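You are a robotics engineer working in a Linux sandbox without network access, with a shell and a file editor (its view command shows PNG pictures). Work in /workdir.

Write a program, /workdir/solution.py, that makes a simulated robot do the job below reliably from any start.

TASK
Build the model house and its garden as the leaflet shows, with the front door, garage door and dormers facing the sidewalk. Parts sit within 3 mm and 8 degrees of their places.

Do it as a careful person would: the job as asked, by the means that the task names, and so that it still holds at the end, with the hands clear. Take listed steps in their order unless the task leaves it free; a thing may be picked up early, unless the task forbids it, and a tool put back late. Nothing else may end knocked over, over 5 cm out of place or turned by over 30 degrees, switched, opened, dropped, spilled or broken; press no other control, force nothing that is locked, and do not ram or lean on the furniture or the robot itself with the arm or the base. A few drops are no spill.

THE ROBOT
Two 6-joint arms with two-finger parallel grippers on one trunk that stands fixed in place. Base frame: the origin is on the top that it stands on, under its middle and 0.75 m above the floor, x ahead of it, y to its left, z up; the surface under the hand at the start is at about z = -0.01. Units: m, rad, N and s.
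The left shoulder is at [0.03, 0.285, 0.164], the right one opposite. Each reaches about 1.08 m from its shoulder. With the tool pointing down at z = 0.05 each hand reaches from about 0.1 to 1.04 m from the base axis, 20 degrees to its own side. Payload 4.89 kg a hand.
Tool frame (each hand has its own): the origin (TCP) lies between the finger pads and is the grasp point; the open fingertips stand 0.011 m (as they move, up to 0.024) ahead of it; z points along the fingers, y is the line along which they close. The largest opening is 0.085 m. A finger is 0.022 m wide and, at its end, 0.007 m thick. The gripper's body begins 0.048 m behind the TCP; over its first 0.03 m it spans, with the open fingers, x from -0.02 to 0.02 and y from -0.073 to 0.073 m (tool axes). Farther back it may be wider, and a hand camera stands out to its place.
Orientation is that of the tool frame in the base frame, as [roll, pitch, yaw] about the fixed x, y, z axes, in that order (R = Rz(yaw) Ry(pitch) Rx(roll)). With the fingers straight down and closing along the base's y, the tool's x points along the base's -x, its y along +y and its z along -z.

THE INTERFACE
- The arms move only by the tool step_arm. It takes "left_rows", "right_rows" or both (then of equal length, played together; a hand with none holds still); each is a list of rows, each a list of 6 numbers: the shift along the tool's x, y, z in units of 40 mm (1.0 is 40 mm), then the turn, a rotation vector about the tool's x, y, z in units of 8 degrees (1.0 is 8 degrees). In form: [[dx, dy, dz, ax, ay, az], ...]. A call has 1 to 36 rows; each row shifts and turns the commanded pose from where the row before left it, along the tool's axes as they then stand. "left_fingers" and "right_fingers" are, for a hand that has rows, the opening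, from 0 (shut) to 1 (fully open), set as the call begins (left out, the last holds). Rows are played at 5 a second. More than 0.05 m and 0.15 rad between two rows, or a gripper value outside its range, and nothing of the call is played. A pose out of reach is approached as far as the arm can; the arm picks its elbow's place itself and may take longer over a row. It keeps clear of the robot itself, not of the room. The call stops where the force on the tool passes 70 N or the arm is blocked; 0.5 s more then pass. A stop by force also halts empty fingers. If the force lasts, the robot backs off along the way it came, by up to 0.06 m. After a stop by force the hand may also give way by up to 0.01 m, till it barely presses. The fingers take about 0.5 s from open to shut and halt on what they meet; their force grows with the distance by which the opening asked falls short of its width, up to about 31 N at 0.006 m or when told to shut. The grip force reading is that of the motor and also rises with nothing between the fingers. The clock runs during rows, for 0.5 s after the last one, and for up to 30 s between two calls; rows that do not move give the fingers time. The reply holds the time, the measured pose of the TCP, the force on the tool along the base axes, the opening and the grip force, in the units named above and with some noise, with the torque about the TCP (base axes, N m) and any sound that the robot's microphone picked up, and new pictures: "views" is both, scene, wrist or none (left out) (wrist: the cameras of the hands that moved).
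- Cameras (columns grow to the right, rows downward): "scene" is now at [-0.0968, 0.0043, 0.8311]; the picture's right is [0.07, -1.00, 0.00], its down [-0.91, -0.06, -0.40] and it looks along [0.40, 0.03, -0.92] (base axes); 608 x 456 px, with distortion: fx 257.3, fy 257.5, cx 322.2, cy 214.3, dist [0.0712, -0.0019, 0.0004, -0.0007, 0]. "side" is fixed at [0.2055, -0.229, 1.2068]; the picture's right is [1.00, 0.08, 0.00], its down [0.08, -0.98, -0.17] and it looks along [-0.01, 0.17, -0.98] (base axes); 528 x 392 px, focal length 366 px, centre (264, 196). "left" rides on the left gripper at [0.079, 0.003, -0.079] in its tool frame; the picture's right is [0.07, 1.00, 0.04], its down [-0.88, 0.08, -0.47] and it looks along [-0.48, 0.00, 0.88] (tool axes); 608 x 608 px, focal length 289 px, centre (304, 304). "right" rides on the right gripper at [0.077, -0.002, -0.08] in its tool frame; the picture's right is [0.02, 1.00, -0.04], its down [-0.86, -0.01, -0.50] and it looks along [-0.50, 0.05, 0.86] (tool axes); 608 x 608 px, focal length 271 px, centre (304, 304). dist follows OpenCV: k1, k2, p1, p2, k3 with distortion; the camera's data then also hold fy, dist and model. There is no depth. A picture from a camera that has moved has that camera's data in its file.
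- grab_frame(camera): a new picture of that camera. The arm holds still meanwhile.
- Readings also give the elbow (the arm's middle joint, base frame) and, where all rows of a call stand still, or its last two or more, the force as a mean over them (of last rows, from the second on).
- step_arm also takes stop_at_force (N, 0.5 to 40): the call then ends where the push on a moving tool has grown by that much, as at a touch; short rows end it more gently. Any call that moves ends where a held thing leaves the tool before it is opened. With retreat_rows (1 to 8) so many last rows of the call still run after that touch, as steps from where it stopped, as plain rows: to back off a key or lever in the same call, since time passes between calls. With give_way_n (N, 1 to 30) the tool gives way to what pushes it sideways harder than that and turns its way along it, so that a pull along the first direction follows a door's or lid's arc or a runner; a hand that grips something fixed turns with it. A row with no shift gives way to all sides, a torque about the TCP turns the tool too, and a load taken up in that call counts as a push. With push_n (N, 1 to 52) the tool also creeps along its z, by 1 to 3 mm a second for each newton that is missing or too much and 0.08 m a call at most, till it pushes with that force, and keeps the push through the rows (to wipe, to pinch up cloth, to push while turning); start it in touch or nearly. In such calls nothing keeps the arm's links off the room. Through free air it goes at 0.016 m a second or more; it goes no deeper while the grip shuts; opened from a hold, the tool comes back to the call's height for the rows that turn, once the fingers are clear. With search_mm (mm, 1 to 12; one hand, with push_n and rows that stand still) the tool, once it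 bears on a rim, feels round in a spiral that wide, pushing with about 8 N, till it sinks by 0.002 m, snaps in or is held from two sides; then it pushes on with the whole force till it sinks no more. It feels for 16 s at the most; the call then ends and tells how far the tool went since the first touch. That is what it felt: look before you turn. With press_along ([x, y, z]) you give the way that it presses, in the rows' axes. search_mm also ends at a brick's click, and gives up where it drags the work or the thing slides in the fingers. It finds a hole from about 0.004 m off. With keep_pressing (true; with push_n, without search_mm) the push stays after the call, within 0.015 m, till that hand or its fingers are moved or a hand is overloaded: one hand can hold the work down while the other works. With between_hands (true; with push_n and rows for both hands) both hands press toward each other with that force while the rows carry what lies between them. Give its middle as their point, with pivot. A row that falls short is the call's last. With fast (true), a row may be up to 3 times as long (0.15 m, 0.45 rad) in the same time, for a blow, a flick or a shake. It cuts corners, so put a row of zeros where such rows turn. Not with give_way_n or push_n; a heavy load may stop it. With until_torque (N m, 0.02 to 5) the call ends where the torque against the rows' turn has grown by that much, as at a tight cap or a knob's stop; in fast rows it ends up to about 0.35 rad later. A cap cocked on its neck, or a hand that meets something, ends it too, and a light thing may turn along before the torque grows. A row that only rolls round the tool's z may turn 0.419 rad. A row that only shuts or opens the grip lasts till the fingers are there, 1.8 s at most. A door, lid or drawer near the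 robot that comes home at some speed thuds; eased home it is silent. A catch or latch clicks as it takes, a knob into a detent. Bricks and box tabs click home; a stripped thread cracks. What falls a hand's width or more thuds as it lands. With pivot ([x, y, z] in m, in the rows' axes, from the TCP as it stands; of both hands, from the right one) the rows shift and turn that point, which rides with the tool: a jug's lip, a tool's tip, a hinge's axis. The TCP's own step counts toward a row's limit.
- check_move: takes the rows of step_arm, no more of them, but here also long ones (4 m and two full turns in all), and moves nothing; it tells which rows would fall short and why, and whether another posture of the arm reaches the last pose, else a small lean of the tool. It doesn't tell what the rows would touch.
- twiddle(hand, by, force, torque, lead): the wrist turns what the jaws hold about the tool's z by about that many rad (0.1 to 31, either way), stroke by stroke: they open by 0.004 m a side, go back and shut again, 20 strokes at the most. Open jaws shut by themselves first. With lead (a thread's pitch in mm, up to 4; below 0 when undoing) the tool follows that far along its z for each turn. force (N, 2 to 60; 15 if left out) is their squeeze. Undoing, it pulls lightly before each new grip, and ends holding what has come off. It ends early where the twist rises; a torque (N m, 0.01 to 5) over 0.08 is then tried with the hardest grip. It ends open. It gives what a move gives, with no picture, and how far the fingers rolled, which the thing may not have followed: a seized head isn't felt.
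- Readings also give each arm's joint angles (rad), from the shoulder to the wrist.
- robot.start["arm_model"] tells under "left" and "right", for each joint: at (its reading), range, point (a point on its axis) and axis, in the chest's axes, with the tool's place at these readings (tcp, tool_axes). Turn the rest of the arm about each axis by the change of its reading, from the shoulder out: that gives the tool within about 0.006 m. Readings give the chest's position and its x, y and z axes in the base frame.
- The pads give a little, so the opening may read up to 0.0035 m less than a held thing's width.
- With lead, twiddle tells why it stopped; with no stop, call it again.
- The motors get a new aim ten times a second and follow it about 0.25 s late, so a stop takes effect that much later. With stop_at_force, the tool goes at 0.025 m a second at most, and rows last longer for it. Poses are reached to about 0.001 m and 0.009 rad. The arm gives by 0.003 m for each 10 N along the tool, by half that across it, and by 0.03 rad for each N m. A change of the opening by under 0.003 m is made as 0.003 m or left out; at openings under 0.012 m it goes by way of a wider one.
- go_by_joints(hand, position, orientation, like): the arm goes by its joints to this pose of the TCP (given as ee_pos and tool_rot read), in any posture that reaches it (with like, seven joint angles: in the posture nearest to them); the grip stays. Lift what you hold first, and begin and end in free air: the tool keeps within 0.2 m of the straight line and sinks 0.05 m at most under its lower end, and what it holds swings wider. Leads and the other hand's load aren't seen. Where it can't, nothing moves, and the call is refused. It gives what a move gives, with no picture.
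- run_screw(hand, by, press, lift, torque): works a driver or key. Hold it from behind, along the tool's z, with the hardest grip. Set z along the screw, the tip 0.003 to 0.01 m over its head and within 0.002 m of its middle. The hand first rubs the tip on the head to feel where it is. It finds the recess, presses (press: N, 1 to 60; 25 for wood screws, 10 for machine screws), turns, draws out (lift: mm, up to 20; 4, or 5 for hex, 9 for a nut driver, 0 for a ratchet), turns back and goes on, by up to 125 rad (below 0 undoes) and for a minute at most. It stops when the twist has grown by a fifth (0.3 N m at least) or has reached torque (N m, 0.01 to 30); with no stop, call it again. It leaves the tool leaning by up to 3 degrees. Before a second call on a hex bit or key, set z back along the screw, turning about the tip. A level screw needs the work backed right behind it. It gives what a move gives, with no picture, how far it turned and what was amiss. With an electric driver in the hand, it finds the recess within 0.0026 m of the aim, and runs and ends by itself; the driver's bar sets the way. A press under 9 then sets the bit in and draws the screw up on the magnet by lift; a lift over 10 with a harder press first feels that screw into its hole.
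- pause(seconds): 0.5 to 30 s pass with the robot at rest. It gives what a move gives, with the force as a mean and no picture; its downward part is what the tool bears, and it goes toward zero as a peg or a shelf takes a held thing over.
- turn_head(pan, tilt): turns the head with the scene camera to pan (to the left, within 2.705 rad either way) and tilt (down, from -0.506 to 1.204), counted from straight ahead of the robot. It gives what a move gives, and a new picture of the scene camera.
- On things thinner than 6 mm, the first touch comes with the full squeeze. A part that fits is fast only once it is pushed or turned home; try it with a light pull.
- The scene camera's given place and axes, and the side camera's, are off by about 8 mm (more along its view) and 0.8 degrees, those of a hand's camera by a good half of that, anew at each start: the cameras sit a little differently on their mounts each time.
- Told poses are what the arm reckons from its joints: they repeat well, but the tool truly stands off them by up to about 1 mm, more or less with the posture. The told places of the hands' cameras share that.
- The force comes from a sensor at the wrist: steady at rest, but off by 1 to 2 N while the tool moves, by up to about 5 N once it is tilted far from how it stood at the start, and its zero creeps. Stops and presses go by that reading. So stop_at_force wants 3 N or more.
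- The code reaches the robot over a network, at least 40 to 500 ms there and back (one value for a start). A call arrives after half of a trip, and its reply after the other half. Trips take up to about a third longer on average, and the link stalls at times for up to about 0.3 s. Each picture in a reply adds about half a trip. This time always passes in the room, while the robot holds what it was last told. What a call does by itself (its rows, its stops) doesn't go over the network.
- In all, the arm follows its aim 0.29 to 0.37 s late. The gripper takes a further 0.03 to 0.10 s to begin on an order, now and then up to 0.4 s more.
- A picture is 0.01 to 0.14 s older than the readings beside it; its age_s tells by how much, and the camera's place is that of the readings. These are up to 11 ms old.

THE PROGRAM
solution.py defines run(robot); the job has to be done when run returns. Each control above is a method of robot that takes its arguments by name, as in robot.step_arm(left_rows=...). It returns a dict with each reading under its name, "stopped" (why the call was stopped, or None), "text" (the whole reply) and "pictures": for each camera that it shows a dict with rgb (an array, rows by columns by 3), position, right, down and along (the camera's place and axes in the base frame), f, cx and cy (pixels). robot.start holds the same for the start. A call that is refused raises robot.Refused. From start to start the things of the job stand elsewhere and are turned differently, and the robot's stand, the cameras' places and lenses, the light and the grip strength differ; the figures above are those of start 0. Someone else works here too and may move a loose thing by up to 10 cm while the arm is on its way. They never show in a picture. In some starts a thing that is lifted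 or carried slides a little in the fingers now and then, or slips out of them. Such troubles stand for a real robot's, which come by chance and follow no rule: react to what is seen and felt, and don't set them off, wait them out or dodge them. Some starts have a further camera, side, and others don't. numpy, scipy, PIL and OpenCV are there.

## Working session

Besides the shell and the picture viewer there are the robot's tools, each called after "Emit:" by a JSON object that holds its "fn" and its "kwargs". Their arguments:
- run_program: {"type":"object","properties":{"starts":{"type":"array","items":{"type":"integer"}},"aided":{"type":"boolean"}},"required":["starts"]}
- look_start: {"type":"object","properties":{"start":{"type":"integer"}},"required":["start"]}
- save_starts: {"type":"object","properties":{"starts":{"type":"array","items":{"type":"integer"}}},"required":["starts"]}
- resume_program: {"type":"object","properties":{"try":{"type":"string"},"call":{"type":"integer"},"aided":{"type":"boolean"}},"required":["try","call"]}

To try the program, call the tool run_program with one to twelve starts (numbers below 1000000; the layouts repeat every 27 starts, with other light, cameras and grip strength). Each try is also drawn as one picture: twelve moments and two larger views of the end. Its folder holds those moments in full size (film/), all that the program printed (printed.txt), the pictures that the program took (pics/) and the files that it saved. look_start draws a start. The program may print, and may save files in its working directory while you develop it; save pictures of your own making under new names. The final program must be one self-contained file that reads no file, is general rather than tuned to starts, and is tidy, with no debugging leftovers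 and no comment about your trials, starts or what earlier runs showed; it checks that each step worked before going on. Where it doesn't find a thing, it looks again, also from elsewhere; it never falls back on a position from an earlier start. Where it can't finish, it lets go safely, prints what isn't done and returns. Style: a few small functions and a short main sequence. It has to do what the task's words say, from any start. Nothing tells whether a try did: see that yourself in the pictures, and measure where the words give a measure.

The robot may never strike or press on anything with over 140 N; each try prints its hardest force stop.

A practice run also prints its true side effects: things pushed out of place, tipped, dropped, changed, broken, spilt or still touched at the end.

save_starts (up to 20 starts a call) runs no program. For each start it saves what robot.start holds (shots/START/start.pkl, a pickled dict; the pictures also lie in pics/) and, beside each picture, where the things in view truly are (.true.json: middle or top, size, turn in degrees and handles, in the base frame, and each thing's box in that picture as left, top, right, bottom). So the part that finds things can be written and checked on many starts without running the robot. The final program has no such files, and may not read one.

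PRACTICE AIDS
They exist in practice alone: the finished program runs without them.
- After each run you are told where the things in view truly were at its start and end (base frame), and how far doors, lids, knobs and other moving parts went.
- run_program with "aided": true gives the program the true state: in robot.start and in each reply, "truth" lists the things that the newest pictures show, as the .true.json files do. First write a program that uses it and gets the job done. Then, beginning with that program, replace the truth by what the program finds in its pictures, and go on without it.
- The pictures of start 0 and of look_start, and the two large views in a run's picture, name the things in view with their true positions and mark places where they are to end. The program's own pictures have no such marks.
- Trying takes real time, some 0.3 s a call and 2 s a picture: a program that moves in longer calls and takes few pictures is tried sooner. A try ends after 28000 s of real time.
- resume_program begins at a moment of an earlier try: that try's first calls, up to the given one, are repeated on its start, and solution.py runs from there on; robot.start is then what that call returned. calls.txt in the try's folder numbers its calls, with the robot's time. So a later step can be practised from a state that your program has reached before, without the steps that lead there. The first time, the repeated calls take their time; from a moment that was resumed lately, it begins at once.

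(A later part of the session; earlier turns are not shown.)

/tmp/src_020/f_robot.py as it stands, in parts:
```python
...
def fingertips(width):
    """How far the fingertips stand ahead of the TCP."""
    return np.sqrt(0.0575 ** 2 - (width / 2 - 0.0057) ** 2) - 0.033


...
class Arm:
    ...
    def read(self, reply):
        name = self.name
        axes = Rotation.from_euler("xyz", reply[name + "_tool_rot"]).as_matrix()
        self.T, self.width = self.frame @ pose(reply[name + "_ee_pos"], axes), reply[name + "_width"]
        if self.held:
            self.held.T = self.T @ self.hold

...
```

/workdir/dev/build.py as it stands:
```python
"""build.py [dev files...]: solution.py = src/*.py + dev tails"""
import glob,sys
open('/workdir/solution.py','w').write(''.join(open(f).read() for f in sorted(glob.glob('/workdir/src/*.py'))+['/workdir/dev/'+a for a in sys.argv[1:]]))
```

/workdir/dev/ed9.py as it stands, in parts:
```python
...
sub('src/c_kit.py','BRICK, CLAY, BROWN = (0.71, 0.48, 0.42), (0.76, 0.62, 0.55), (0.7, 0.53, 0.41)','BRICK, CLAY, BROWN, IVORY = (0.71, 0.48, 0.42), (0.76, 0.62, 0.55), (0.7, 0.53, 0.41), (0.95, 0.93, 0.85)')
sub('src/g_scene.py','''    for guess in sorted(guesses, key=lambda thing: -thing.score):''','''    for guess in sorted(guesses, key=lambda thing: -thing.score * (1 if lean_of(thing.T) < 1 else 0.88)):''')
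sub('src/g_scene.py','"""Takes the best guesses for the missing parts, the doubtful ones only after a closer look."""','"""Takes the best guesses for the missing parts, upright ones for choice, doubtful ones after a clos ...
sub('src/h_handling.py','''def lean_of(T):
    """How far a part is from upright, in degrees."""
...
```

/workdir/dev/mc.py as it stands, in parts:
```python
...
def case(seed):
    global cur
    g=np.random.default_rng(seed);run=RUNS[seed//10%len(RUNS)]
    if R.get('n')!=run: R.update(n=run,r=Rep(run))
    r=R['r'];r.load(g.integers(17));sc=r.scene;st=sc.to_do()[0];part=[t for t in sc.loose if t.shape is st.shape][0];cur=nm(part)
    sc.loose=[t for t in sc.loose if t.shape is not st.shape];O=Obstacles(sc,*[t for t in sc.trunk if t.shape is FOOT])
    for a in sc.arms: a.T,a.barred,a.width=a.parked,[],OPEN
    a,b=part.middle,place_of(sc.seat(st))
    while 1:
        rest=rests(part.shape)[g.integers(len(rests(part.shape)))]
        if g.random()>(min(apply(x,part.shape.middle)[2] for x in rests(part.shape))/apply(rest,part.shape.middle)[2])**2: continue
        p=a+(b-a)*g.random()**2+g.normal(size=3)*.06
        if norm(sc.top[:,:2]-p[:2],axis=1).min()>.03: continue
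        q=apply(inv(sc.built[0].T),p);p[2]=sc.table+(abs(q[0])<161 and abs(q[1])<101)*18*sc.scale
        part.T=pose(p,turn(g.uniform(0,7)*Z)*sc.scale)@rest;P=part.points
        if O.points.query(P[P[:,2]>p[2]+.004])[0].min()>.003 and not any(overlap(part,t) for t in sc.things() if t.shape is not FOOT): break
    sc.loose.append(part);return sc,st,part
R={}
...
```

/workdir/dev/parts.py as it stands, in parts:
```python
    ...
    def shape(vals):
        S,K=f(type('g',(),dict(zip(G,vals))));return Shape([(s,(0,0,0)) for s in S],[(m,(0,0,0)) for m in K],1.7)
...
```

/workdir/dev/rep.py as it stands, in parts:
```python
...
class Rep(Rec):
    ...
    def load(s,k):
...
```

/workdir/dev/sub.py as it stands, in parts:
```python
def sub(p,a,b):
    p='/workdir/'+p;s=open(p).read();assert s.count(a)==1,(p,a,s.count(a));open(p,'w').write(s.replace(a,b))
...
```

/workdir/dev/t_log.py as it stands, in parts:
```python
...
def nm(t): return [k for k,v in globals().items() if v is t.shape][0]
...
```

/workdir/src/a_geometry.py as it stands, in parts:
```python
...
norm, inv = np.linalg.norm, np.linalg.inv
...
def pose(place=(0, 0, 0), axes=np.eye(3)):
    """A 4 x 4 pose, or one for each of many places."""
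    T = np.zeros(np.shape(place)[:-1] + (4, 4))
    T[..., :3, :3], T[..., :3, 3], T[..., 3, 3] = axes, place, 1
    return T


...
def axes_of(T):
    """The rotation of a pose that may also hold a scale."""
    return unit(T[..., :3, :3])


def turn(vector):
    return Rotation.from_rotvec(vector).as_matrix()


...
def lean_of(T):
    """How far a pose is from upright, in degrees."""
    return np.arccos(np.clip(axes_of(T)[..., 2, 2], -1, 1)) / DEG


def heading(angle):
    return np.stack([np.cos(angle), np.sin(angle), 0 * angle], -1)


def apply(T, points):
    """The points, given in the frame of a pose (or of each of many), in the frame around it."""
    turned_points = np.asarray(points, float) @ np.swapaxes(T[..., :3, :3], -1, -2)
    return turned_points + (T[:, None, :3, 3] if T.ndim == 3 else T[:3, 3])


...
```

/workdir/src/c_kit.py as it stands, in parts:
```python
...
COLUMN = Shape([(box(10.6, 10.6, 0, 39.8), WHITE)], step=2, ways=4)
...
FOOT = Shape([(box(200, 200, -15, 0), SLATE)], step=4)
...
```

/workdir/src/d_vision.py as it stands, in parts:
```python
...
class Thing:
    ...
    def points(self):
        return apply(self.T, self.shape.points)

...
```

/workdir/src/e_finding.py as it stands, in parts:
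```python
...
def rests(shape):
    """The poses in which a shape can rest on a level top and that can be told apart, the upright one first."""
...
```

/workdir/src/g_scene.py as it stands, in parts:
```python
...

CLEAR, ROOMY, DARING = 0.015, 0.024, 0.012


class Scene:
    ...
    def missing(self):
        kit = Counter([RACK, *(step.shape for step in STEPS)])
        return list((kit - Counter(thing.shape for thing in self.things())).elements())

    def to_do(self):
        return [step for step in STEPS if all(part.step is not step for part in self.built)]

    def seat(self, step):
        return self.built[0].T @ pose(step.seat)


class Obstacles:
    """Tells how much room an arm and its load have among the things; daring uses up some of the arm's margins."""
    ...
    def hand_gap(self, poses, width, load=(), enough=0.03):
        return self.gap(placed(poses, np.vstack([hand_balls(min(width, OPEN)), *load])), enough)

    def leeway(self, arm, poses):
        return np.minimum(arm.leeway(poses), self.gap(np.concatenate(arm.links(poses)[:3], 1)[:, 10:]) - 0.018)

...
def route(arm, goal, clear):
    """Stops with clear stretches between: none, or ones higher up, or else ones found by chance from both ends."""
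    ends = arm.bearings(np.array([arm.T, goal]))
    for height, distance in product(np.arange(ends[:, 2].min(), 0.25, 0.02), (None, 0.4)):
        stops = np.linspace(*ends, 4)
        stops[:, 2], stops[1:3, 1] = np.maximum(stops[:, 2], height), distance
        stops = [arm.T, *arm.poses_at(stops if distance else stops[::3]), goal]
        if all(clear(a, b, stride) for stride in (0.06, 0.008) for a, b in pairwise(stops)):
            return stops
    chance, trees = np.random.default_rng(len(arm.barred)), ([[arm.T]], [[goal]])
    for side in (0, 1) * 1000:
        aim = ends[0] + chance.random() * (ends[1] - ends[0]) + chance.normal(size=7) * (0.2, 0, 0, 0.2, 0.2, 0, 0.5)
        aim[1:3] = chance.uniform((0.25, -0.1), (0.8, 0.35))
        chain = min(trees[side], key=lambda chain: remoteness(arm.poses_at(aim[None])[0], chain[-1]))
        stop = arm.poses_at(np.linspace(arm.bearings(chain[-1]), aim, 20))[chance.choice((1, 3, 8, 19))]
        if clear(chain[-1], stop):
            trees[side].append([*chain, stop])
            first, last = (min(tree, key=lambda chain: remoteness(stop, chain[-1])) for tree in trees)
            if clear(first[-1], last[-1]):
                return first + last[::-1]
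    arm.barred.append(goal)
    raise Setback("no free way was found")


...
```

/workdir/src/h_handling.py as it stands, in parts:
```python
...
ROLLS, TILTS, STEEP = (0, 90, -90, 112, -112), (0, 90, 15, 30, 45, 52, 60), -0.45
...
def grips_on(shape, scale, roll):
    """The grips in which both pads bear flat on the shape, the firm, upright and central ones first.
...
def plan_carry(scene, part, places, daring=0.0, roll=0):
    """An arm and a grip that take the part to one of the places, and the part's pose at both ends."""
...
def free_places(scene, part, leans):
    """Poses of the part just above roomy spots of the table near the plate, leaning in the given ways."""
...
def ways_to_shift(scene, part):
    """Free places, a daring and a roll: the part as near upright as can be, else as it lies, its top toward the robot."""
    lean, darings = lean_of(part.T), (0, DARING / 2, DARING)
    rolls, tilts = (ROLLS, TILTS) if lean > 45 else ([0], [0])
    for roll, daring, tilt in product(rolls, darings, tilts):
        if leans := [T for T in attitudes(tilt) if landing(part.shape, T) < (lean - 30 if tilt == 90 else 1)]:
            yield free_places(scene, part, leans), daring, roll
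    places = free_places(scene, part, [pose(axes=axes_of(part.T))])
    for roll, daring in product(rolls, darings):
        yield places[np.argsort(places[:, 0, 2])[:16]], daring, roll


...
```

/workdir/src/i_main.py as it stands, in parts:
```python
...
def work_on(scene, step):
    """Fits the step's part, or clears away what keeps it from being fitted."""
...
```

```bash
cd /workdir/dev; cat /tmp/mc0.txt /tmp/mc1.txt | grep "^ok" | grep "sh(\|drag\|(t" | cut -c1-200 | head -70; python3 - <<'E'
from mc import *
sc,st,part=case(163)
print(sc.scale,st.name,[nm(t) for t in sc.built])
part.T=pose((.42,.33,sc.table),turn(.6*Z)*sc.scale)@rests(COLUMN)[1];sc.loose=[part]
for g in grips_on(COLUMN,sc.scale,0)[:400:20]: print(round(g.cost,1),round(180-lean_of(g.hold)),apply(inv(g.hold),fingertips(g.width)*Z).round(1))
print(plan_carry(sc,part,sc.seat(st)@st.shape.turns) is not None)
E
```

```text
ok 0 HEDGE [ 591 -364   -1] up[0. 1. 0.] sh(t0 r0 d0 r 1.5) 5s
ok 6 COLUMN [ 335 -348   -3] up[0. 1. 0.] sh(t0 r0 d0 l 2.3) 5s
ok 8 DORMER [480 -82   1] up[0. 1. 0.] sh(t30 r0 d0 r 2.6) 7s
ok 10 FENCE [ 532 -373   -2] up[ 0.   1.  -0.2] sh(t15 r0 d0 r 3.8) 4s
ok 12 DORMER [ 341 -224    5] up[ 0.6 -0.  -0.8] sh(t90 r0 d0 r 3.5) sh(t0 r0 d0 l 1.2) 11s
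ok 13 ROUND_TREE [433  90  23] up[-0.  0. -1.] sh(t90 r0 d0 l 8.9) 6s
ok 14 GARAGE [366 319  12] up[ 0.  -0.2 -1. ] sh(t90 r0 d0 r 6.0) sh(t0 r0 d0 l 0.5) 11s
ok 17 HEDGE [ 159 -349    0] up[0. 1. 0.] sh(t45 r90 d0 l 1.8) 7s
ok 18 ROUND_TREE [ 669 -212   21] up[-0.1  0.5 -0.9] sh(t90 r0 d0 r 5.0) 4s
ok 20 ROUND_TREE [387  40  47] up[-0.1  0.5 -0.9] sh(t90 r0 d0 l 6.1) 5s
ok 22 FENCE [117 -80   3] up[ 0.   1.  -0.2] sh(t15 r0 d0 l 2.8) 4s
ok 23 DECK [69 31 14] up[0. 1. 0.] sh(t60 r0 d0 r 6.5) 8s
ok 24 PORCH_ROOF [ 192 -119    8] up[ 0.4 -0.  -0.9] sh(t60 r0 d0 r 6.2) 6s
ok 25 MAIN_ROOF [ 86 255  12] up[ 0.   0.7 -0.7] sh(t52 r112 d0 l 1.5) 16s
ok 26 CYPRESS [ 560 -248   10] up[1.  0.1 0. ] sh(t90 r0 d0 r 4.2) 12s
ok 27 DECK [269  72  23] up[-0.  0. -1.] sh(t90 r0 d0 l 6.6) sh(t15 r0 d0 l 1.8) 7s
ok 28 DORMER [ 279 -264   12] up[ 0.6 -0.  -0.8] sh(t90 r0 d0 r 3.4) sh(t0 r0 d0 l 0.8) 12s
ok 29 ROUND_TREE [ 478 -252   29] up[-0.1  0.5 -0.9] sh(t90 r0 d0 r 6.3) 5s
ok 30 GROUND_FLOOR [495 213  25] up[0. 1. 0.] sh(t30 r90 d0 l 0.1) 15s
ok 31 UPPER_FLOOR [367  27  35] up[ 0.   0.2 -1. ] sh(t90 r0 d0 l 9.2) 7s
ok 32 HEDGE [ 96 -43   5] up[0. 1. 0.] sh(t45 r-90 d0 l 1.5) 12s
ok 33 HEDGE [ 238 -224   23] up[0. 1. 0.] sh(t0 r0 d0 l 2.0) 4s
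ok 36 COLUMN [ 388 -259   21] up[0. 1. 0.] sh(t0 r0 d0 r 2.4) 6s
ok 42 GROUND_FLOOR [240 286  19] up[ 0.   0.2 -1. ] sh(t90 r0 d0 l 6.2) 6s
ok 43 PORCH_ROOF [ 125 -297   24] up[ 1. -0.  0.] sh(t0 r0 d6 r 1.0) 17s
ok 45 DORMER [455 -47   7] up[ 1. -0.  0.] sh(t90 r0 d0 r 4.6) sh(t15 r0 d0 l 2.7) 20s
ok 46 PORCH_ROOF [ 236 -228    5] up[ 0.4 -0.  -0.9] sh(t45 r0 d0 r 5.5) 3s
ok 47 GROUND_FLOOR [130 210  19] up[ 0.   0.2 -1. ] sh(t90 r0 d0 l 7.8) 8s
ok 48 GARAGE [487 270  17] up[ 0.   0.2 -1. ] sh(t90 r0 d0 l 6.0) sh(t0 r0 d0 l 1.0) 8s
ok 50 FENCE [ 298 -162   -1] up[ 0.   1.  -0.2] sh(t101 r0 d0 r 4.3) sh(t0 r0 d0 r 2.7) 20s
ok 51 PORCH_ROOF [531 479   3] up[ 0.4 -0.  -0.9] sh(t45 r0 d0 l 5.1) 3s
ok 52 ROUND_TREE [ 599 -361   24] up[-0.  0. -1.] sh(t90 r0 d0 r 6.3) 4s
ok 55 ROUND_TREE [ 521 -380   24] up[-0.  0. -1.] sh(t90 r0 d0 r 6.3) 4s
ok 57 GROUND_FLOOR [413 174  33] up[ 0.  -0.2 -1. ] sh(t90 r0 d0 l 6.2) sh(t15 r0 d0 l 3.5) 15s
ok 58 MAIN_ROOF [284 287   7] up[ 0.  -0.7 -0.7] sh(t52 r112 d0 l 1.2) 14s
ok 60 GARAGE [ 243 -395   25] up[0. 1. 0.] sh(t0 r0 d0 r 2.4) 9s
ok 61 UPPER_FLOOR [239 138  43] up[0. 1. 0.] sh(t30 r90 d0 l 0.1) 7s
ok 62 UPPER_FLOOR [422 220  35] up[ 0.   0.2 -1. ] sh(t90 r0 d0 r 7.5) sh(t15 r0 d0 l 3.5) 17s
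ok 63 UPPER_FLOOR [583 436  18] up[ 0.   0.2 -1. ] sh(t90 r0 d0 l 6.4) 5s
ok 66 ROUND_TREE [ 487 -184   30] up[-0.  0. -1.] sh(t90 r0 d0 r 6.3) 4s
ok 67 FENCE [157   9   3] up[ 0.   1.  -0.2] sh(t15 r0 d0 r 2.8) 3s
ok 68 MAIN_ROOF [127 145  12] up[ 0.  -0.7 -0.7] sh(t52 r112 d0 r 1.2) 14s
ok 69 DECK [222 -13  23] up[-0.  0. -1.] sh(t90 r0 d0 r 6.6) sh(t15 r0 d0 l 1.9) 7s
ok 70 DORMER [277 -38  21] up[0. 1. 0.] sh(t15 r0 d0 r 2.6) 10s
ok 73 FENCE [ 297 -260   -1] up[ 0.   1.  -0.2] sh(t0 r0 d0 r 2.7) 3s
ok 74 GARAGE_ROOF [ 172 -213    5] up[ 0.  -0.5 -0.8] sh(t30 r0 d0 r 4.4) 4s
ok 76 CHIMNEY [485  54  12] up[-0.  0. -1.] sh(t90 r0 d0 l 7.5) 5s
ok 77 GROUND_FLOOR [380 244  20] up[0. 1. 0.] sh(t30 r90 d0 l 0.1) 12s
ok 79 GROUND_FLOOR [352 166  33] up[ 0.  -0.2 -1. ] sh(t90 r0 d0 l 6.2) sh(t15 r0 d0 l 3.5) 7s
ok 80 CYPRESS [ 451 -628    1] up[1.  0.1 0. ] sh(t90 r0 d0 r 3.8) 6s
ok 82 DORMER [457 218   3] up[ 0.6 -0.  -0.8] sh(t90 r0 d0 l 6.0) sh(t0 r0 d0 l 0.8) 9s
ok 83 DORMER [406  58  17] up[0. 1. 0.] sh(t30 r0 d0 l 4.0) 8s
ok 84 DORMER [ 236 -141   18] up[ 1. -0.  0.] sh(t0 r0 d0 r 1.2) 7s
ok 86 ROUND_TREE [ 353 -308   21] up[-0.  0. -1.] sh(t90 r0 d0 r 6.3) 4s
ok 87 DORMER [ 240 -359    1] up[ 1. -0.  0.] sh(t0 r0 d0 r 2.2) 8s
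ok 88 MAIN_ROOF [207 188   3] up[ 0.   0.7 -0.7] sh(t52 r112 d0 l 1.2) 15s
ok 90 CHIMNEY [ 329 -210   13] up[-0.  0. -1.] sh(t90 r0 d0 r 6.0) 5s
ok 133 PORCH_ROOF [ 190 -288    0] up[ 0.4 -0.  -0.9] sh(t60 r0 d0 l 6.3) 5s
ok 134 DORMER [ 229 -192    4] up[ 0.6 -0.  -0.8] sh(t90 r0 d0 r 3.9) sh(t0 r0 d0 l 1.2) 9s
ok 135 PORCH_ROOF [ 226 -425    0] up[ 0.4 -0.  -0.9] sh(t45 r0 d0 r 5.3) 3s
ok 137 PORCH_ROOF [ 266 -384    0] up[ 0.4 -0.  -0.9] sh(t45 r0 d0 r 5.0) 3s
ok 138 MAIN_ROOF [214 142  23] up[ 0.  -0.7 -0.7] sh(t90 r0 d0 r 10.2) 6s
ok 139 COLUMN [ 386 -178   -3] up[0. 1. 0.] ROUND_(t0 r0 d0 r 0.4) sh(t0 r0 d6 r 1.9) 11s
ok 140 DORMER [ 483 -145    3] up[ 1. -0.  0.] sh(t15 r0 d0 r 3.3) 9s
ok 141 PORCH_ROOF [372 276   2] up[ 0.4 -0.  -0.9] sh(t45 r0 d0 l 5.3) 3s
ok 144 COLUMN [ 597 -222   -1] up[0. 1. 0.] sh(t0 r0 d0 r 2.4) 5s
ok 145 MAIN_ROOF [463 274   5] up[ 0.   0.7 -0.7] sh(t52 r112 d0 l 1.4) 17s
ok 147 DECK [ 491 -128    0] up[-0.  0. -1.] sh(t90 r0 d0 r 7.2) 3s
ok 148 GROUND_FLOOR [317 343  15] up[ 0.   0.2 -1. ] sh(t90 r0 d0 l 6.2) 8s
ok 153 DORMER [ 268 -256   12] up[ 0.6 -0.  -0.8] sh(t90 r0 d0 r 3.4) sh(t0 r0 d0 l 0.8) 11s
0.0009984525267511773 right column ['PLATE', 'DECK', 'GROUND_FLOOR', 'GARAGE', 'GARAGE_ROOF', 'COLUMN']
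0.2 0 [ 0.   0.  17.5]
0.4 0 [ 3.   0.  17.5]
0.4 0 [-3.   0.   2.5]
0.5 15 [-6.  0.  5.]
0.5 15 [-6.   0.  17.5]
0.5 15 [ 0.   0.  27.5]
0.6 15 [-3.   0.  17.5]
0.6 30 [ 6.   0.  12.5]
0.6 30 [ 3.   0.  22.5]
0.7 30 [-3.  0. 15.]
0.7 30 [ 3.  0. 10.]
0.8 0 [ 6.  0. 30.]
0.8 30 [-3.   0.   2.5]
0.8 15 [12.   0.  17.5]
0.8 30 [12.   0.   7.5]
0.9 15 [12.   0.  22.5]
0.9 15 [-12.   0.  25.]
1.0 30 [3. 0. 0.]
1.0 30 [ 3.   0.  17.5]
1.0 45 [-6.  0. 20.]
True
```

```bash
cd /workdir/dev; python3 - <<'E'
from mc import *
import mc
sc,st,part=case(163)
for k in range(2):
    work_on(sc,st);print(mc.log,part.middle,axes_of(part.T).round(2))
O,E=Obstacles(sc,part),Obstacles(sc)
for g in grips_on(COLUMN,sc.scale,0):
        H=part.T@COLUMN.turns@inv(g.hold)
        for h in H:
            if h[2,2]<STEEP and O.hand_gap(h[None],g.width)>0:
                G=inv(part.T)@h
                if G[2,2]<-.3: print(round(g.width*1e3),round(g.cost,1),'lean',round(180-lean_of(h)),'tips',apply(G,fingertips(g.width)*Z).round(1),'gaps',O.hand_gap(h[None],g.width)*1e3,E.hand_gap(h[None],g.width+.012)*1e3,[O.leeway(a,h[None]) for a in sc.arms])
E
```

```text
['sh(t90 r90 d0 r 7.0)'] [0.159 0.011 0.004] [[-0.24  0.   -0.97]
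 [-0.97  0.    0.24]
 [-0.    1.    0.  ]]
['sh(t90 r90 d0 r 7.0)', 'sh(t90 r90 d0 r 7.0)'] [0.159 0.011 0.004] [[-0.24  0.   -0.97]
 [-0.97 -0.    0.24]
 [-0.    1.    0.  ]]
11 3.0 lean 15 tips [ 0. -0.  5.] gaps [1.782] [1.782] [array([0.012]), array([0.012])]
11 3.1 lean 15 tips [ 0.  -0.   2.5] gaps [2.404] [2.667] [array([0.012]), array([0.012])]
11 3.1 lean 15 tips [-0. -0.  0.] gaps [2.404] [2.667] [array([0.012]), array([0.012])]
11 3.3 lean 15 tips [0.  3.  7.5] gaps [1.485] [1.485] [array([0.012]), array([0.012])]
11 3.4 lean 15 tips [0.  3.  2.5] gaps [5.347] [5.347] [array([0.012]), array([0.012])]
11 3.4 lean 15 tips [0. 3. 5.] gaps [3.428] [3.428] [array([0.012]), array([0.012])]
11 3.6 lean 15 tips [-0.  3.  0.] gaps [5.4] [5.641] [array([0.012]), array([0.012])]
```

```bash
cd /workdir/dev; python3 - <<'E'
from sub import *
sub('src/h_handling.py','''    places = free_places(scene, part, [pose(axes=axes_of(part.T))])
    for roll, daring in product(rolls, darings):
        yield places[np.argsort(places[:, 0, 2])[:16]], daring, roll
''','''    places = free_places(scene, part, pose(axes=axes_of(part.T)) @ part.shape.turns)
    for daring, roll in product(darings, rolls):
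        yield CHANCE.permutation(places)[::8], daring, roll
''')
sub('src/h_handling.py','''    """Free places, a daring and a roll: the part as near upright as can be, else as it lies, its top toward the robot."""''','''    """Free places, a daring and a roll: for the part as near upright as can be, or else as it lies."""''')
sub('src/g_scene.py','''    chance, trees = np.random.default_rng(len(arm.barred)), ([[arm.T]], [[goal]])
''','''    trees = [[arm.T]], [[goal]]
''')
s=open('/workdir/src/g_scene.py').read().replace('chance.','CHANCE.').replace('CLEAR, ROOMY, DARING = 0.015, 0.024, 0.012\n','CLEAR, ROOMY, DARING = 0.015, 0.024, 0.012\nCHANCE = np.random.default_rng(0)\n');open('/workdir/src/g_scene.py','w').write(s)
sub('dev/mc.py',"r=R['r'];r.load(g.integers(17));sc=r.scene;st=sc.to_do()[0];part","r=R['r']\n    while 1:\n        r.load(g.integers(17));sc=r.scene;st=sc.to_do()[0]\n        if not sc.missing(): break\n    part")
sub('dev/mc.py',"        if norm(sc.top","""        if seed>=1000:
            p=a+heading(np.array(g.uniform(0,7)))*g.uniform(.04,.14)
            if seed<2000: rest=rests(part.shape)[0]
        if norm(sc.top""")
sub('dev/mc.py',"        if O.points.query","""        tries+=1
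        if seed>=1000 and F.query(P)[0].min()>.012+tries*.0005: continue
        if O.points.query""")
sub('dev/mc.py',"    a,b=part.middle","    F=KDTree(np.vstack([t.points for t in sc.fixed+sc.built[1:] if t.shape is not FOOT]));tries=0\n    a,b=part.middle")
E
grep -n "CHANCE" ../src/g_scene.py | cut -c1-80
export OMP_NUM_THREADS=1 OPENBLAS_NUM_THREADS=1; (timeout 560 python3 mc.py "[163]+list(range(1000,1130))" > /tmp/mc0.txt 2>&1 &  timeout 560 python3 mc.py 2000 2130 > /tmp/mc1.txt 2>&1; wait); for f in /tmp/mc0.txt /tmp/mc1.txt; do cut -c1-2 $f | sort | uniq -c; done; cat /tmp/mc0.txt /tmp/mc1.txt | grep -v "^ok" | cut -c1-260;  cat /tmp/mc0.txt /tmp/mc1.txt | grep "^ok" | awk 'length>115 || /drag/' | cut -c1-260
```

```text
6:CHANCE = np.random.default_rng(0)
130:        aim = ends[0] + CHANCE.random() * (ends[1] - ends[0]) + CHANCE.norma
131:        aim[1:3] = CHANCE.uniform((0.25, -0.1), (0.8, 0.35))
133:        stop = arm.poses_at(np.linspace(arm.bearings(chain[-1]), aim, 20))[C
     52 ok
     49 ok
ok 1001 FENCE [ 165 -472    5] up[0. 0. 1.] sh(t0 r0 d6 r 2.2) no free way wa drag 89s
ok 1002 MAIN_ROOF [175 400  12] up[0. 0. 1.] drag 10s
ok 2005 COLUMN [ 47 -50   0] up[0. 1. 0.] drag 19s
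ok 2035 COLUMN [ 171 -382   -3] up[0. 1. 0.] DORMER(t0 r0 d6 l 1.8) drag 32s
ok 2040 MAIN_ROOF [172 430  12] up[0. 0. 1.] drag 10s
ok 2041 PORCH_ROOF [ 163 -351    9] up[0. 1. 0.] HEDGE(t0 r0 d0 l 0.1) FENCE(t0 r0 d0 l 0.2) drag 40s
ok 2043 PORCH_ROOF [ 125 -346    3] up[ 0.4 -0.  -0.9] drag sh(t45 r0 d0 r 5.9) 19s
ok 2048 FENCE [ 172 -445   -1] up[ 0.   1.  -0.2] drag sh(t15 r0 d6 l 3.8) 28s
```

```bash
cd /workdir/dev; grep -h MEM ../runs/020_*/log.txt | tr '\n' ' '; python3 build.py t_log.py; rm -rf /tmp/src_025; cp -r ../src /tmp/src_025; python3 -c "import ast;ast.parse(open('/workdir/solution.py').read())"
```

```text
[145] MEM 501 [139] MEM 523 [139] MEM 485 [157] MEM 488 [696] MEM 625 [251] MEM 532 [447] MEM 467 [356] MEM 499 [135] MEM 528 
```

Emit:
{"fn": "run_program", "kwargs": {"starts": [226,227,229,230,231,232,233,235,236,237]}}

```text
start 226: the program ran to its end; ended at 7491 s after 2584 calls; force stops 1, the hardest at 70 N; side effects: none; picture: runs/025_start226/film.png
truly, at the start (base frame, m): brick ground floor middle [0.132, 0.217, 0.016], turned 36.0 degrees; upper floor middle [0.423, 0.238, 0.012], turned 115.0 degrees; main roof middle [0.372, 0.486, 0.011], turned -163.0 degrees; dormer middle [0.326, -0.234, 0.009], turned -129.0 degrees; dormer middle [0.261, -0.391, 0.009], turned -64.0 degrees; chimney middle [0.402, -0.242, 0.012], turned 114.0 degrees; brick garage middle [0.244, 0.302, 0.013], turned 37.0 degrees; garage roof middle [0.672, 0.279, 0.006], turned -133.0 degrees; porch deck middle [0.207, -0.343, 0.0], turned -117.0 degrees; porch roof middle [0.293, -0.3, 0.003], turned -90.0 degrees; porch column middle [0.187, -0.246, 0.013], turned -158.0 degrees; porch column middle [0.598, -0.449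, 0.013], turned -123.0 degrees; round model tree middle [0.124, -0.221, 0.025], turned 26.0 degrees; round model tree middle [0.369, -0.316, 0.025], turned 88.0 degrees; model cypress middle [0.467, -0.128, 0.036], turned 143.0 degrees; model hedge middle [0.194, -0.097, 0.004], turned 112.0 degrees
truly, at the end (base frame, m): brick ground floor middle [0.372, -0.013, 0.034], turned -90.0 degrees; upper floor middle [0.494, 0.304, 0.012], turned 180.0 degrees; main roof middle [0.015, 0.2, 0.011], turned 90.0 degrees; dormer middle [0.326, -0.234, 0.009], turned -129.0 degrees; dormer middle [0.261, -0.391, 0.009], turned -64.0 degrees; chimney middle [0.402, -0.242, 0.012], turned 114.0 degrees; brick garage middle [0.368, -0.119, 0.031], turned -90.0 degrees; garage roof middle [0.368, -0.119, 0.058], turned -90.0 degrees; porch deck middle [0.328, 0.002, 0.014], turned 90.0 degrees; porch roof middle [0.335, 0.282, 0.003], turned 91.0 degrees; porch column middle [0.329, -0.017, 0.031], turned 90.0 degrees; porch column middle [0.328, 0.021, 0.031], turned 90.0 degrees; round model tree middle [0.124, -0.221, 0.025], turned 26.0 degrees; round model tree middle [0.369, -0.316, 0.025], turned 88.0 degrees; model cypress middle [0.467, -0.128, 0.036], turned 143.0 degrees; model hedge middle [0.194, -0.097, 0.004], turned 112.0 degrees
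Setback: a part isn't in its place
Setback: the porch deck wasn't found
Setback: a part is no longer where it was
Setback: a part has swung in the fingers
Setback: stopped in row 32 (left hand): the force on the tool passed its limit at 70 N (the readings are from after the stop); the commanded pose is now the measured one
Setback: a part isn't in its place
Setback: the porch deck wasn't found
Setback: the porch deck wasn't found
Setback: the porch deck wasn't found
Setback: the porch deck wasn't found
Setback: the porch deck wasn't found
Setback: the porch deck wasn't found
Setback: the porch deck wasn't found
Setback: the porch deck wasn't found
Setback: the porch deck wasn't found
Setback: the porch deck wasn't found
Setback: the porch deck wasn't found
Setback: the porch deck wasn't found
Not in place: porch deck, left column, porch roof, upper floor, main roof, chimney, left dormer, right dormer, hedge, fence, cypress, left round tree, right round tree

start 227: the program ran to its end; ended at 5336 s after 1759 calls; force stops 0; side effects: none; picture: runs/025_start227/film.png
truly, at the start (base frame, m): brick ground floor middle [0.474, 0.299, 0.023], turned -90.0 degrees; upper floor middle [0.269, 0.24, 0.019], turned 28.0 degrees; main roof middle [0.58, 0.321, 0.018], turned -87.0 degrees; dormer middle [0.384, -0.441, 0.016], turned 120.0 degrees; dormer middle [0.343, -0.329, 0.016], turned -108.0 degrees; chimney middle [0.074, -0.144, 0.018], turned 53.0 degrees; brick garage middle [0.328, 0.475, 0.02], turned -171.0 degrees; garage roof middle [0.197, -0.417, 0.013], turned -45.0 degrees; porch deck middle [0.103, -0.26, 0.006], turned 121.0 degrees; porch roof middle [0.443, -0.509, 0.01], turned -26.0 degrees; porch column middle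 [0.527, 0.106, 0.02], turned 33.0 degrees; porch column middle [0.474, -0.047, 0.02], turned 32.0 degrees; round model tree middle [0.392, -0.344, 0.031], turned -63.0 degrees; round model tree middle [0.302, -0.236, 0.031], turned -122.0 degrees; model cypress middle [0.13, -0.156, 0.042], turned 30.0 degrees; model hedge middle [0.26, 0.346, 0.01], turned -58.0 degrees
truly, at the end (base frame, m): brick ground floor middle [0.375, 0.008, 0.04], turned -92.0 degrees; upper floor middle [0.375, 0.008, 0.076], turned -92.0 degrees; main roof middle [0.374, 0.008, 0.107], turned -92.0 degrees; dormer middle [0.359, -0.026, 0.109], turned 88.0 degrees; dormer middle [0.361, 0.042, 0.109], turned -91.0 degrees; chimney middle [0.378, -0.054, 0.125], turned 88.0 degrees; brick garage middle [0.366, -0.097, 0.037], turned -92.0 degrees; garage roof middle [0.371, -0.097, 0.069], turned 88.0 degrees; porch deck middle [0.333, 0.025, 0.02], turned 87.0 degrees; porch roof middle [0.333, 0.025, 0.062], turned 88.0 degrees; porch column middle [0.332, 0.006, 0.037], turned 87.0 degrees; porch column middle [0.334, 0.044, 0.037], turned -2.0 degrees; round model tree middle [0.392, -0.344, 0.031], turned -63.0 degrees; round model tree middle [0.302, -0.236, 0.031], turned -122.0 degrees; model cypress middle [0.13, -0.156, 0.042], turned 30.0 degrees; model hedge middle [0.26, 0.346, 0.01], turned -58.0 degrees
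Setback: a part is no longer where it was
Setback: a part slipped out of the fingers
Setback: a part slipped out of the fingers
Setback: a part isn't in its place
Setback: the garage wasn't found
Setback: the garage wasn't found
Setback: the garage wasn't found
Setback: the garage wasn't found
Setback: the garage wasn't found
Setback: the garage wasn't found
Setback: the garage wasn't found
Setback: the garage wasn't found
Setback: the garage wasn't found
Setback: the garage wasn't found
Setback: the garage wasn't found
Setback: the garage wasn't found
Not in place: garage, garage roof, hedge, fence, cypress, left round tree, right round tree

start 229: the program ran to its end; ended at 1711 s after 495 calls; force stops 0; side effects: none; picture: runs/025_start229/film.png
truly, at the start (base frame, m): brick ground floor middle [0.263, 0.336, 0.016], turned -160.0 degrees; upper floor middle [0.344, 0.127, 0.012], turned 105.0 degrees; main roof middle [0.148, 0.118, 0.011], turned -115.0 degrees; dormer middle [0.376, -0.362, 0.008], turned -95.0 degrees; dormer middle [0.351, -0.45, 0.008], turned -54.0 degrees; chimney middle [0.117, -0.215, 0.011], turned 54.0 degrees; brick garage middle [0.626, 0.301, 0.013], turned -126.0 degrees; garage roof middle [0.465, 0.283, 0.005], turned 165.0 degrees; porch deck middle [0.302, -0.606, -0.001], turned -102.0 degrees; porch roof middle [0.284, -0.474, 0.002], turned 94.0 degrees; porch column middle [0.44, -0.309, 0.013], turned -25.0 degrees; porch column middle [0.587, -0.52, 0.013], turned -9.0 degrees; round model tree middle [0.535, -0.488, 0.025], turned 146.0 degrees; round model tree middle [0.581, -0.437, 0.025], turned -157.0 degrees; model cypress middle [0.477, -0.168, 0.037], turned -111.0 degrees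; model hedge middle [0.188, -0.342, 0.003], turned 147.0 degrees
truly, at the end (base frame, m): brick ground floor middle [0.361, -0.121, 0.035], turned -94.0 degrees; upper floor middle [0.361, -0.121, 0.072], turned 86.0 degrees; main roof middle [0.361, -0.121, 0.105], turned -94.0 degrees; dormer middle [0.348, -0.085, 0.107], turned -94.0 degrees; dormer middle [0.344, -0.156, 0.107], turned 86.0 degrees; chimney middle [0.362, -0.186, 0.124], turned -4.0 degrees; brick garage middle [0.348, -0.232, 0.031], turned -94.0 degrees; garage roof middle [0.348, -0.232, 0.06], turned 86.0 degrees; porch deck middle [0.317, -0.101, 0.013], turned 86.0 degrees; porch roof middle [0.317, -0.101, 0.058], turned 85.0 degrees; porch column middle [0.318, -0.081, 0.031], turned -4.0 degrees; porch column middle [0.315, -0.121, 0.031], turned -4.0 degrees; round model tree middle [0.262, -0.279, 0.031], turned 161.0 degrees; round model tree middle [0.303, -0.019, 0.031], turned -105.0 degrees; model cypress middle [0.398, -0.011, 0.043], turned -29.0 degrees; model hedge middle [0.253, -0.151, 0.016], turned -95.0 degrees

start 230: the program ran to its end; ended at 1428 s after 455 calls; force stops 0; side effects: none; picture: runs/025_start230/film.png
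truly, at the start (base frame, m): brick ground floor middle [0.282, 0.508, 0.023], turned -22.0 degrees; upper floor middle [0.558, 0.334, 0.019], turned 2.0 degrees; main roof middle [0.366, 0.321, 0.018], turned -148.0 degrees; dormer middle [0.372, -0.166, 0.016], turned -95.0 degrees; dormer middle [0.382, -0.514, 0.016], turned -122.0 degrees; chimney middle [0.261, -0.269, 0.018], turned 52.0 degrees; brick garage middle [0.48, 0.491, 0.02], turned -15.0 degrees; garage roof middle [0.215, 0.295, 0.013], turned 23.0 degrees; porch deck middle [0.316, -0.442, 0.006], turned -178.0 degrees; porch roof middle [0.489, -0.077, 0.009], turned -90.0 degrees; porch column middle [0.312, -0.274, 0.02], turned -176.0 degrees; porch column middle [0.459, -0.458, 0.02], turned -48.0 degrees; round model tree middle [0.401, -0.268, 0.033], turned 144.0 degrees; round model tree middle [0.199, -0.202, 0.033], turned 82.0 degrees; model cypress middle [0.298, -0.205, 0.044], turned 169.0 degrees; model hedge middle [0.618, -0.236, 0.01], turned -5.0 degrees
truly, at the end (base frame, m): brick ground floor middle [0.376, 0.066, 0.042], turned -89.0 degrees; upper floor middle [0.376, 0.066, 0.08], turned 92.0 degrees; main roof middle [0.376, 0.066, 0.112], turned -88.0 degrees; dormer middle [0.359, 0.101, 0.114], turned -87.0 degrees; dormer middle [0.361, 0.03, 0.114], turned -89.0 degrees; chimney middle [0.384, 0.001, 0.132], turned 92.0 degrees; brick garage middle [0.373, -0.046, 0.039], turned -89.0 degrees; garage roof middle [0.373, -0.046, 0.067], turned -89.0 degrees; porch deck middle [0.33, 0.08, 0.02], turned 91.0 degrees; porch roof middle [0.33, 0.08, 0.065], turned -88.0 degrees; porch column middle [0.329, 0.1, 0.039], turned -179.0 degrees; porch column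 middle [0.33, 0.061, 0.039], turned 1.0 degrees; round model tree middle [0.293, -0.102, 0.039], turned 167.0 degrees; round model tree middle [0.307, 0.161, 0.039], turned 126.0 degrees; model cypress middle [0.401, 0.178, 0.05], turned -100.0 degrees; model hedge middle [0.271, 0.024, 0.024], turned -88.0 degrees

start 231: the program ran to its end; ended at 1291 s after 446 calls; force stops 0; side effects: none; picture: runs/025_start231/film.png
truly, at the start (base frame, m): brick ground floor middle [0.362, 0.368, 0.022], turned 83.0 degrees; upper floor middle [0.515, 0.302, 0.018], turned -100.0 degrees; main roof middle [0.228, 0.299, 0.017], turned -107.0 degrees; dormer middle [0.328, -0.153, 0.015], turned -88.0 degrees; dormer middle [0.368, -0.217, 0.015], turned -145.0 degrees; chimney middle [0.325, -0.39, 0.017], turned 107.0 degrees; brick garage middle [0.396, -0.448, 0.019], turned -86.0 degrees; garage roof middle [0.327, 0.584, 0.011], turned -38.0 degrees; porch deck middle [0.077, -0.246, 0.005], turned 133.0 degrees; porch roof middle [0.566, -0.269, 0.008], turned 35.0 degrees; porch column middle [0.291, -0.289, 0.019], turned 56.0 degrees; porch column middle [0.326, -0.233, 0.019], turned 56.0 degrees; round model tree middle [0.53, -0.326, 0.031], turned -44.0 degrees; round model tree middle [0.471, 0.497, 0.031], turned 177.0 degrees; model cypress middle [0.248, -0.449, 0.043], turned 28.0 degrees; model hedge middle [0.095, -0.061, 0.009], turned -101.0 degrees
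truly, at the end (base frame, m): brick ground floor middle [0.381, 0.078, 0.04], turned -100.0 degrees; upper floor middle [0.381, 0.077, 0.078], turned 80.0 degrees; main roof middle [0.38, 0.077, 0.11], turned -100.0 degrees; dormer middle [0.372, 0.114, 0.112], turned -100.0 degrees; dormer middle [0.36, 0.045, 0.112], turned -100.0 degrees; chimney middle [0.375, 0.013, 0.129], turned 170.0 degrees; brick garage middle [0.357, -0.029, 0.037], turned -100.0 degrees; garage roof middle [0.356, -0.03, 0.065], turned -100.0 degrees; porch deck middle [0.339, 0.102, 0.019], turned 80.0 degrees; porch roof middle [0.339, 0.101, 0.063], turned 79.0 degrees; porch column middle [0.335, 0.082, 0.037], turned 80.0 degrees; porch column middle [0.342, 0.121, 0.037], turned -10.0 degrees; round model tree middle [0.268, -0.068, 0.037], turned -9.0 degrees; round model tree middle [0.333, 0.184, 0.037], turned 118.0 degrees; model cypress middle [0.428, 0.182, 0.049], turned 46.0 degrees; model hedge middle [0.271, 0.059, 0.022], turned -100.0 degrees

start 232: the program ran to its end; ended at 1693 s after 513 calls; force stops 0; side effects: none; picture: runs/025_start232/film.png
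truly, at the start (base frame, m): brick ground floor middle [0.277, 0.205, 0.017], turned 174.0 degrees; upper floor middle [0.458, 0.226, 0.013], turned -88.0 degrees; main roof middle [0.257, 0.332, 0.012], turned 9.0 degrees; dormer middle [0.291, -0.278, 0.009], turned -99.0 degrees; dormer middle [0.18, -0.388, 0.009], turned 79.0 degrees; chimney middle [0.103, -0.305, 0.012], turned -146.0 degrees; brick garage middle [0.335, 0.47, 0.014], turned -169.0 degrees; garage roof middle [0.565, 0.213, 0.006], turned 14.0 degrees; porch deck middle [0.391, -0.557, -0.001], turned 140.0 degrees; porch roof middle [0.525, -0.441, 0.003], turned -98.0 degrees; porch column middle [0.271, -0.316, 0.014], turned -3.0 degrees; porch column middle [0.349, -0.279, 0.014], turned 137.0 degrees; round model tree middle [0.189, -0.315, 0.027], turned -55.0 degrees; round model tree middle [0.324, -0.393, 0.027], turned -50.0 degrees; model cypress middle [0.372, -0.326, 0.039], turned 100.0 degrees; model hedge middle [0.143, 0.064, 0.003], turned -155.0 degrees
truly, at the end (base frame, m): brick ground floor middle [0.375, -0.031, 0.036], turned -95.0 degrees; upper floor middle [0.374, -0.031, 0.075], turned -95.0 degrees; main roof middle [0.374, -0.031, 0.109], turned -95.0 degrees; dormer middle [0.362, 0.007, 0.111], turned 85.0 degrees; dormer middle [0.355, -0.065, 0.111], turned -95.0 degrees; chimney middle [0.374, -0.098, 0.129], turned -5.0 degrees; brick garage middle [0.359, -0.145, 0.033], turned -95.0 degrees; garage roof middle [0.359, -0.145, 0.062], turned 85.0 degrees; porch deck middle [0.329, -0.01, 0.014], turned -95.0 degrees; porch roof middle [0.33, -0.01, 0.06], turned 84.0 degrees; porch column middle [0.327, -0.031, 0.033], turned 85.0 degrees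; porch column middle [0.331, 0.01, 0.033], turned 175.0 degrees; round model tree middle [0.316, 0.076, 0.033], turned -5.0 degrees; round model tree middle [0.27, -0.193, 0.033], turned -4.0 degrees; model cypress middle [0.415, 0.082, 0.045], turned -153.0 degrees; model hedge middle [0.263, -0.061, 0.018], turned 85.0 degrees
Setback: a part is no longer where it was
Setback: a part slipped out of the fingers

start 233: the program did not end by itself; ended at 288 s after 102 calls; force stops 0; side effects: none; picture: runs/025_start233/film.png
truly, at the start (base frame, m): brick ground floor middle [0.248, 0.421, 0.022], turned -170.0 degrees; upper floor middle [0.369, 0.344, 0.018], turned -112.0 degrees; main roof middle [0.486, 0.337, 0.017], turned -102.0 degrees; dormer middle [0.339, -0.188, 0.015], turned -5.0 degrees; dormer middle [0.215, -0.168, 0.015], turned -124.0 degrees; chimney middle [0.468, -0.403, 0.017], turned 95.0 degrees; brick garage middle [0.444, 0.509, 0.019], turned -62.0 degrees; garage roof middle [0.672, 0.323, 0.012], turned -36.0 degrees; porch deck middle [0.191, 0.112, 0.005], turned -164.0 degrees; porch roof middle [0.139, -0.254, 0.009], turned -134.0 degrees; porch column middle [0.221, -0.438, 0.019], turned -26.0 degrees; porch column middle [0.274, -0.23, 0.019], turned 74.0 degrees; round model tree middle [0.191, -0.275, 0.031], turned 83.0 degrees; round model tree middle [0.309, -0.261, 0.031], turned -61.0 degrees; model cypress middle [0.156, -0.057, 0.043], turned 116.0 degrees; model hedge middle [0.46, -0.104, 0.009], turned 26.0 degrees
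truly, at the end (base frame, m): brick ground floor middle [0.248, 0.421, 0.022], turned -170.0 degrees; upper floor middle [0.369, 0.344, 0.018], turned -112.0 degrees; main roof middle [0.486, 0.337, 0.017], turned -102.0 degrees; dormer middle [0.339, -0.188, 0.015], turned -5.0 degrees; dormer middle [0.215, -0.168, 0.015], turned -124.0 degrees; chimney middle [0.468, -0.403, 0.017], turned 95.0 degrees; brick garage middle [0.444, 0.509, 0.019], turned -62.0 degrees; garage roof middle [0.672, 0.323, 0.012], turned -36.0 degrees; porch deck middle [0.191, 0.112, 0.005], turned -164.0 degrees; porch roof middle [0.139, -0.254, 0.009], turned -134.0 degrees; porch column middle [0.221, -0.438, 0.019], turned -26.0 degrees; porch column middle [0.274, -0.23, 0.019], turned 74.0 degrees; round model tree middle [0.191, -0.275, 0.031], turned 83.0 degrees; round model tree middle [0.309, -0.261, 0.031], turned -61.0 degrees; model cypress middle [0.156, -0.057, 0.043], turned 116.0 degrees; model hedge middle [0.46, -0.104, 0.009], turned 26.0 degrees

start 235: the program ran to its end; ended at 1487 s after 493 calls; force stops 0; side effects: none; picture: runs/025_start235/film.png
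truly, at the start (base frame, m): brick ground floor middle [0.465, 0.244, 0.013], turned -72.0 degrees; upper floor middle [0.309, 0.222, 0.01], turned -128.0 degrees; main roof middle [0.131, 0.218, 0.009], turned -90.0 degrees; dormer middle [0.352, -0.363, 0.007], turned -88.0 degrees; dormer middle [0.142, -0.33, 0.007], turned 98.0 degrees; chimney middle [0.355, -0.224, 0.009], turned 90.0 degrees; brick garage middle [0.37, 0.419, 0.011], turned -76.0 degrees; garage roof middle [0.529, 0.367, 0.004], turned -9.0 degrees; porch deck middle [0.204, -0.37, -0.002], turned -82.0 degrees; porch roof middle [0.457, -0.111, 0.001], turned -83.0 degrees; porch column middle [0.267, -0.314, 0.011], turned 140.0 degrees; porch column middle [0.266, -0.234, 0.011], turned 0.0 degrees; round model tree middle [0.459, -0.228, 0.022], turned -9.0 degrees; round model tree middle [0.33, -0.295, 0.022], turned 174.0 degrees; model cypress middle [0.511, -0.585, 0.032], turned -175.0 degrees; model hedge middle [0.552, -0.327, 0.002], turned 96.0 degrees
truly, at the end (base frame, m): brick ground floor middle [0.352, -0.02, 0.03], turned -93.0 degrees; upper floor middle [0.353, -0.02, 0.064], turned 87.0 degrees; main roof middle [0.353, -0.02, 0.093], turned -93.0 degrees; dormer middle [0.341, 0.013, 0.095], turned 87.0 degrees; dormer middle [0.338, -0.051, 0.095], turned 87.0 degrees; chimney middle [0.355, -0.078, 0.111], turned 87.0 degrees; brick garage middle [0.342, -0.12, 0.027], turned -93.0 degrees; garage roof middle [0.342, -0.121, 0.053], turned -93.0 degrees; porch deck middle [0.312, -0.003, 0.011], turned 87.0 degrees; porch roof middle [0.312, -0.004, 0.051], turned -93.0 degrees; porch column middle [0.311, -0.021, 0.027], turned 177.0 degrees; porch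 column middle [0.313, 0.015, 0.027], turned -3.0 degrees; round model tree middle [0.298, 0.07, 0.027], turned -10.0 degrees; round model tree middle [0.266, -0.164, 0.027], turned -153.0 degrees; model cypress middle [0.384, 0.079, 0.038], turned 96.0 degrees; model hedge middle [0.256, -0.05, 0.014], turned 86.0 degrees

start 236: the program ran to its end; ended at 1465 s after 461 calls; force stops 0; side effects: none; picture: runs/025_start236/film.png
truly, at the start (base frame, m): brick ground floor middle [0.356, 0.265, 0.018], turned -103.0 degrees; upper floor middle [0.439, 0.264, 0.014], turned -109.0 degrees; main roof middle [0.244, 0.362, 0.013], turned -85.0 degrees; dormer middle [0.195, -0.24, 0.011], turned -94.0 degrees; dormer middle [0.288, -0.207, 0.011], turned -161.0 degrees; chimney middle [0.233, -0.216, 0.013], turned 166.0 degrees; brick garage middle [0.346, 0.487, 0.015], turned 166.0 degrees; garage roof middle [0.586, 0.324, 0.008], turned -65.0 degrees; porch deck middle [0.346, -0.294, 0.001], turned -84.0 degrees; porch roof middle [0.184, -0.364, 0.005], turned 6.0 degrees; porch column middle [0.344, -0.441, 0.015], turned -44.0 degrees; porch column middle [0.485, -0.138, 0.015], turned 10.0 degrees; round model tree middle [0.398, -0.491, 0.027], turned -94.0 degrees; round model tree middle [0.537, -0.324, 0.027], turned -50.0 degrees; model cypress middle [0.59, -0.289, 0.039], turned -7.0 degrees; model hedge middle [0.23, -0.282, 0.005], turned -143.0 degrees
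truly, at the end (base frame, m): brick ground floor middle [0.356, 0.017, 0.037], turned -92.0 degrees; upper floor middle [0.356, 0.018, 0.074], turned 88.0 degrees; main roof middle [0.356, 0.018, 0.106], turned -92.0 degrees; dormer middle [0.339, -0.017, 0.108], turned -92.0 degrees; dormer middle [0.342, 0.053, 0.108], turned -91.0 degrees; chimney middle [0.359, -0.047, 0.126], turned 178.0 degrees; brick garage middle [0.346, -0.093, 0.034], turned -92.0 degrees; garage roof middle [0.345, -0.093, 0.062], turned -92.0 degrees; porch deck middle [0.311, 0.034, 0.016], turned 88.0 degrees; porch roof middle [0.312, 0.034, 0.06], turned 88.0 degrees; porch column middle [0.31, 0.014, 0.034], turned -2.0 degrees; porch column middle [0.312, 0.054, 0.034], turned -2.0 degrees; round model tree middle [0.263, -0.143, 0.034], turned -23.0 degrees; round model tree middle [0.294, 0.116, 0.034], turned -38.0 degrees; model cypress middle [0.389, 0.127, 0.045], turned 61.0 degrees; model hedge middle [0.249, -0.017, 0.019], turned -92.0 degrees

start 237: the program ran to its end; ended at 1379 s after 459 calls; force stops 0; side effects: none; picture: runs/025_start237/film.png
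truly, at the start (base frame, m): brick ground floor middle [0.421, 0.348, 0.019], turned 108.0 degrees; upper floor middle [0.27, 0.362, 0.015], turned -19.0 degrees; main roof middle [0.099, 0.101, 0.014], turned -67.0 degrees; dormer middle [0.242, -0.163, 0.012], turned -53.0 degrees; dormer middle [0.211, -0.238, 0.012], turned -134.0 degrees; chimney middle [0.169, -0.071, 0.015], turned -145.0 degrees; brick garage middle [0.525, 0.466, 0.016], turned 150.0 degrees; garage roof middle [0.272, 0.451, 0.009], turned 17.0 degrees; porch deck middle [0.303, -0.311, 0.003], turned -69.0 degrees; porch roof middle [0.138, -0.14, 0.007], turned 47.0 degrees; porch column middle [0.34, -0.213, 0.016], turned 144.0 degrees; porch column middle [0.384, -0.136, 0.016], turned -135.0 degrees; round model tree middle [0.356, -0.279, 0.027], turned -57.0 degrees; round model tree middle [0.439, 0.143, 0.027], turned -154.0 degrees; model cypress middle [0.623, -0.331, 0.037], turned 46.0 degrees; model hedge middle [0.416, -0.207, 0.007], turned -131.0 degrees
truly, at the end (base frame, m): brick ground floor middle [0.345, 0.088, 0.035], turned -81.0 degrees; upper floor middle [0.345, 0.089, 0.069], turned 99.0 degrees; main roof middle [0.345, 0.089, 0.098], turned -81.0 degrees; dormer middle [0.326, 0.118, 0.1], turned 99.0 degrees; dormer middle [0.337, 0.056, 0.1], turned -80.0 degrees; chimney middle [0.359, 0.033, 0.115], turned -171.0 degrees; brick garage middle [0.356, -0.01, 0.033], turned -81.0 degrees; garage roof middle [0.356, -0.009, 0.058], turned -81.0 degrees; porch deck middle [0.303, 0.096, 0.016], turned -81.0 degrees; porch roof middle [0.303, 0.096, 0.056], turned 99.0 degrees; porch column middle [0.306, 0.078, 0.033], turned 99.0 degrees; porch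 column middle [0.3, 0.113, 0.033], turned -170.0 degrees; round model tree middle [0.292, -0.069, 0.033], turned 14.0 degrees; round model tree middle [0.274, 0.165, 0.033], turned -154.0 degrees; model cypress middle [0.354, 0.191, 0.043], turned -33.0 degrees; model hedge middle [0.258, 0.039, 0.019], turned -81.0 degrees
Setback: a part is no longer where it was
```

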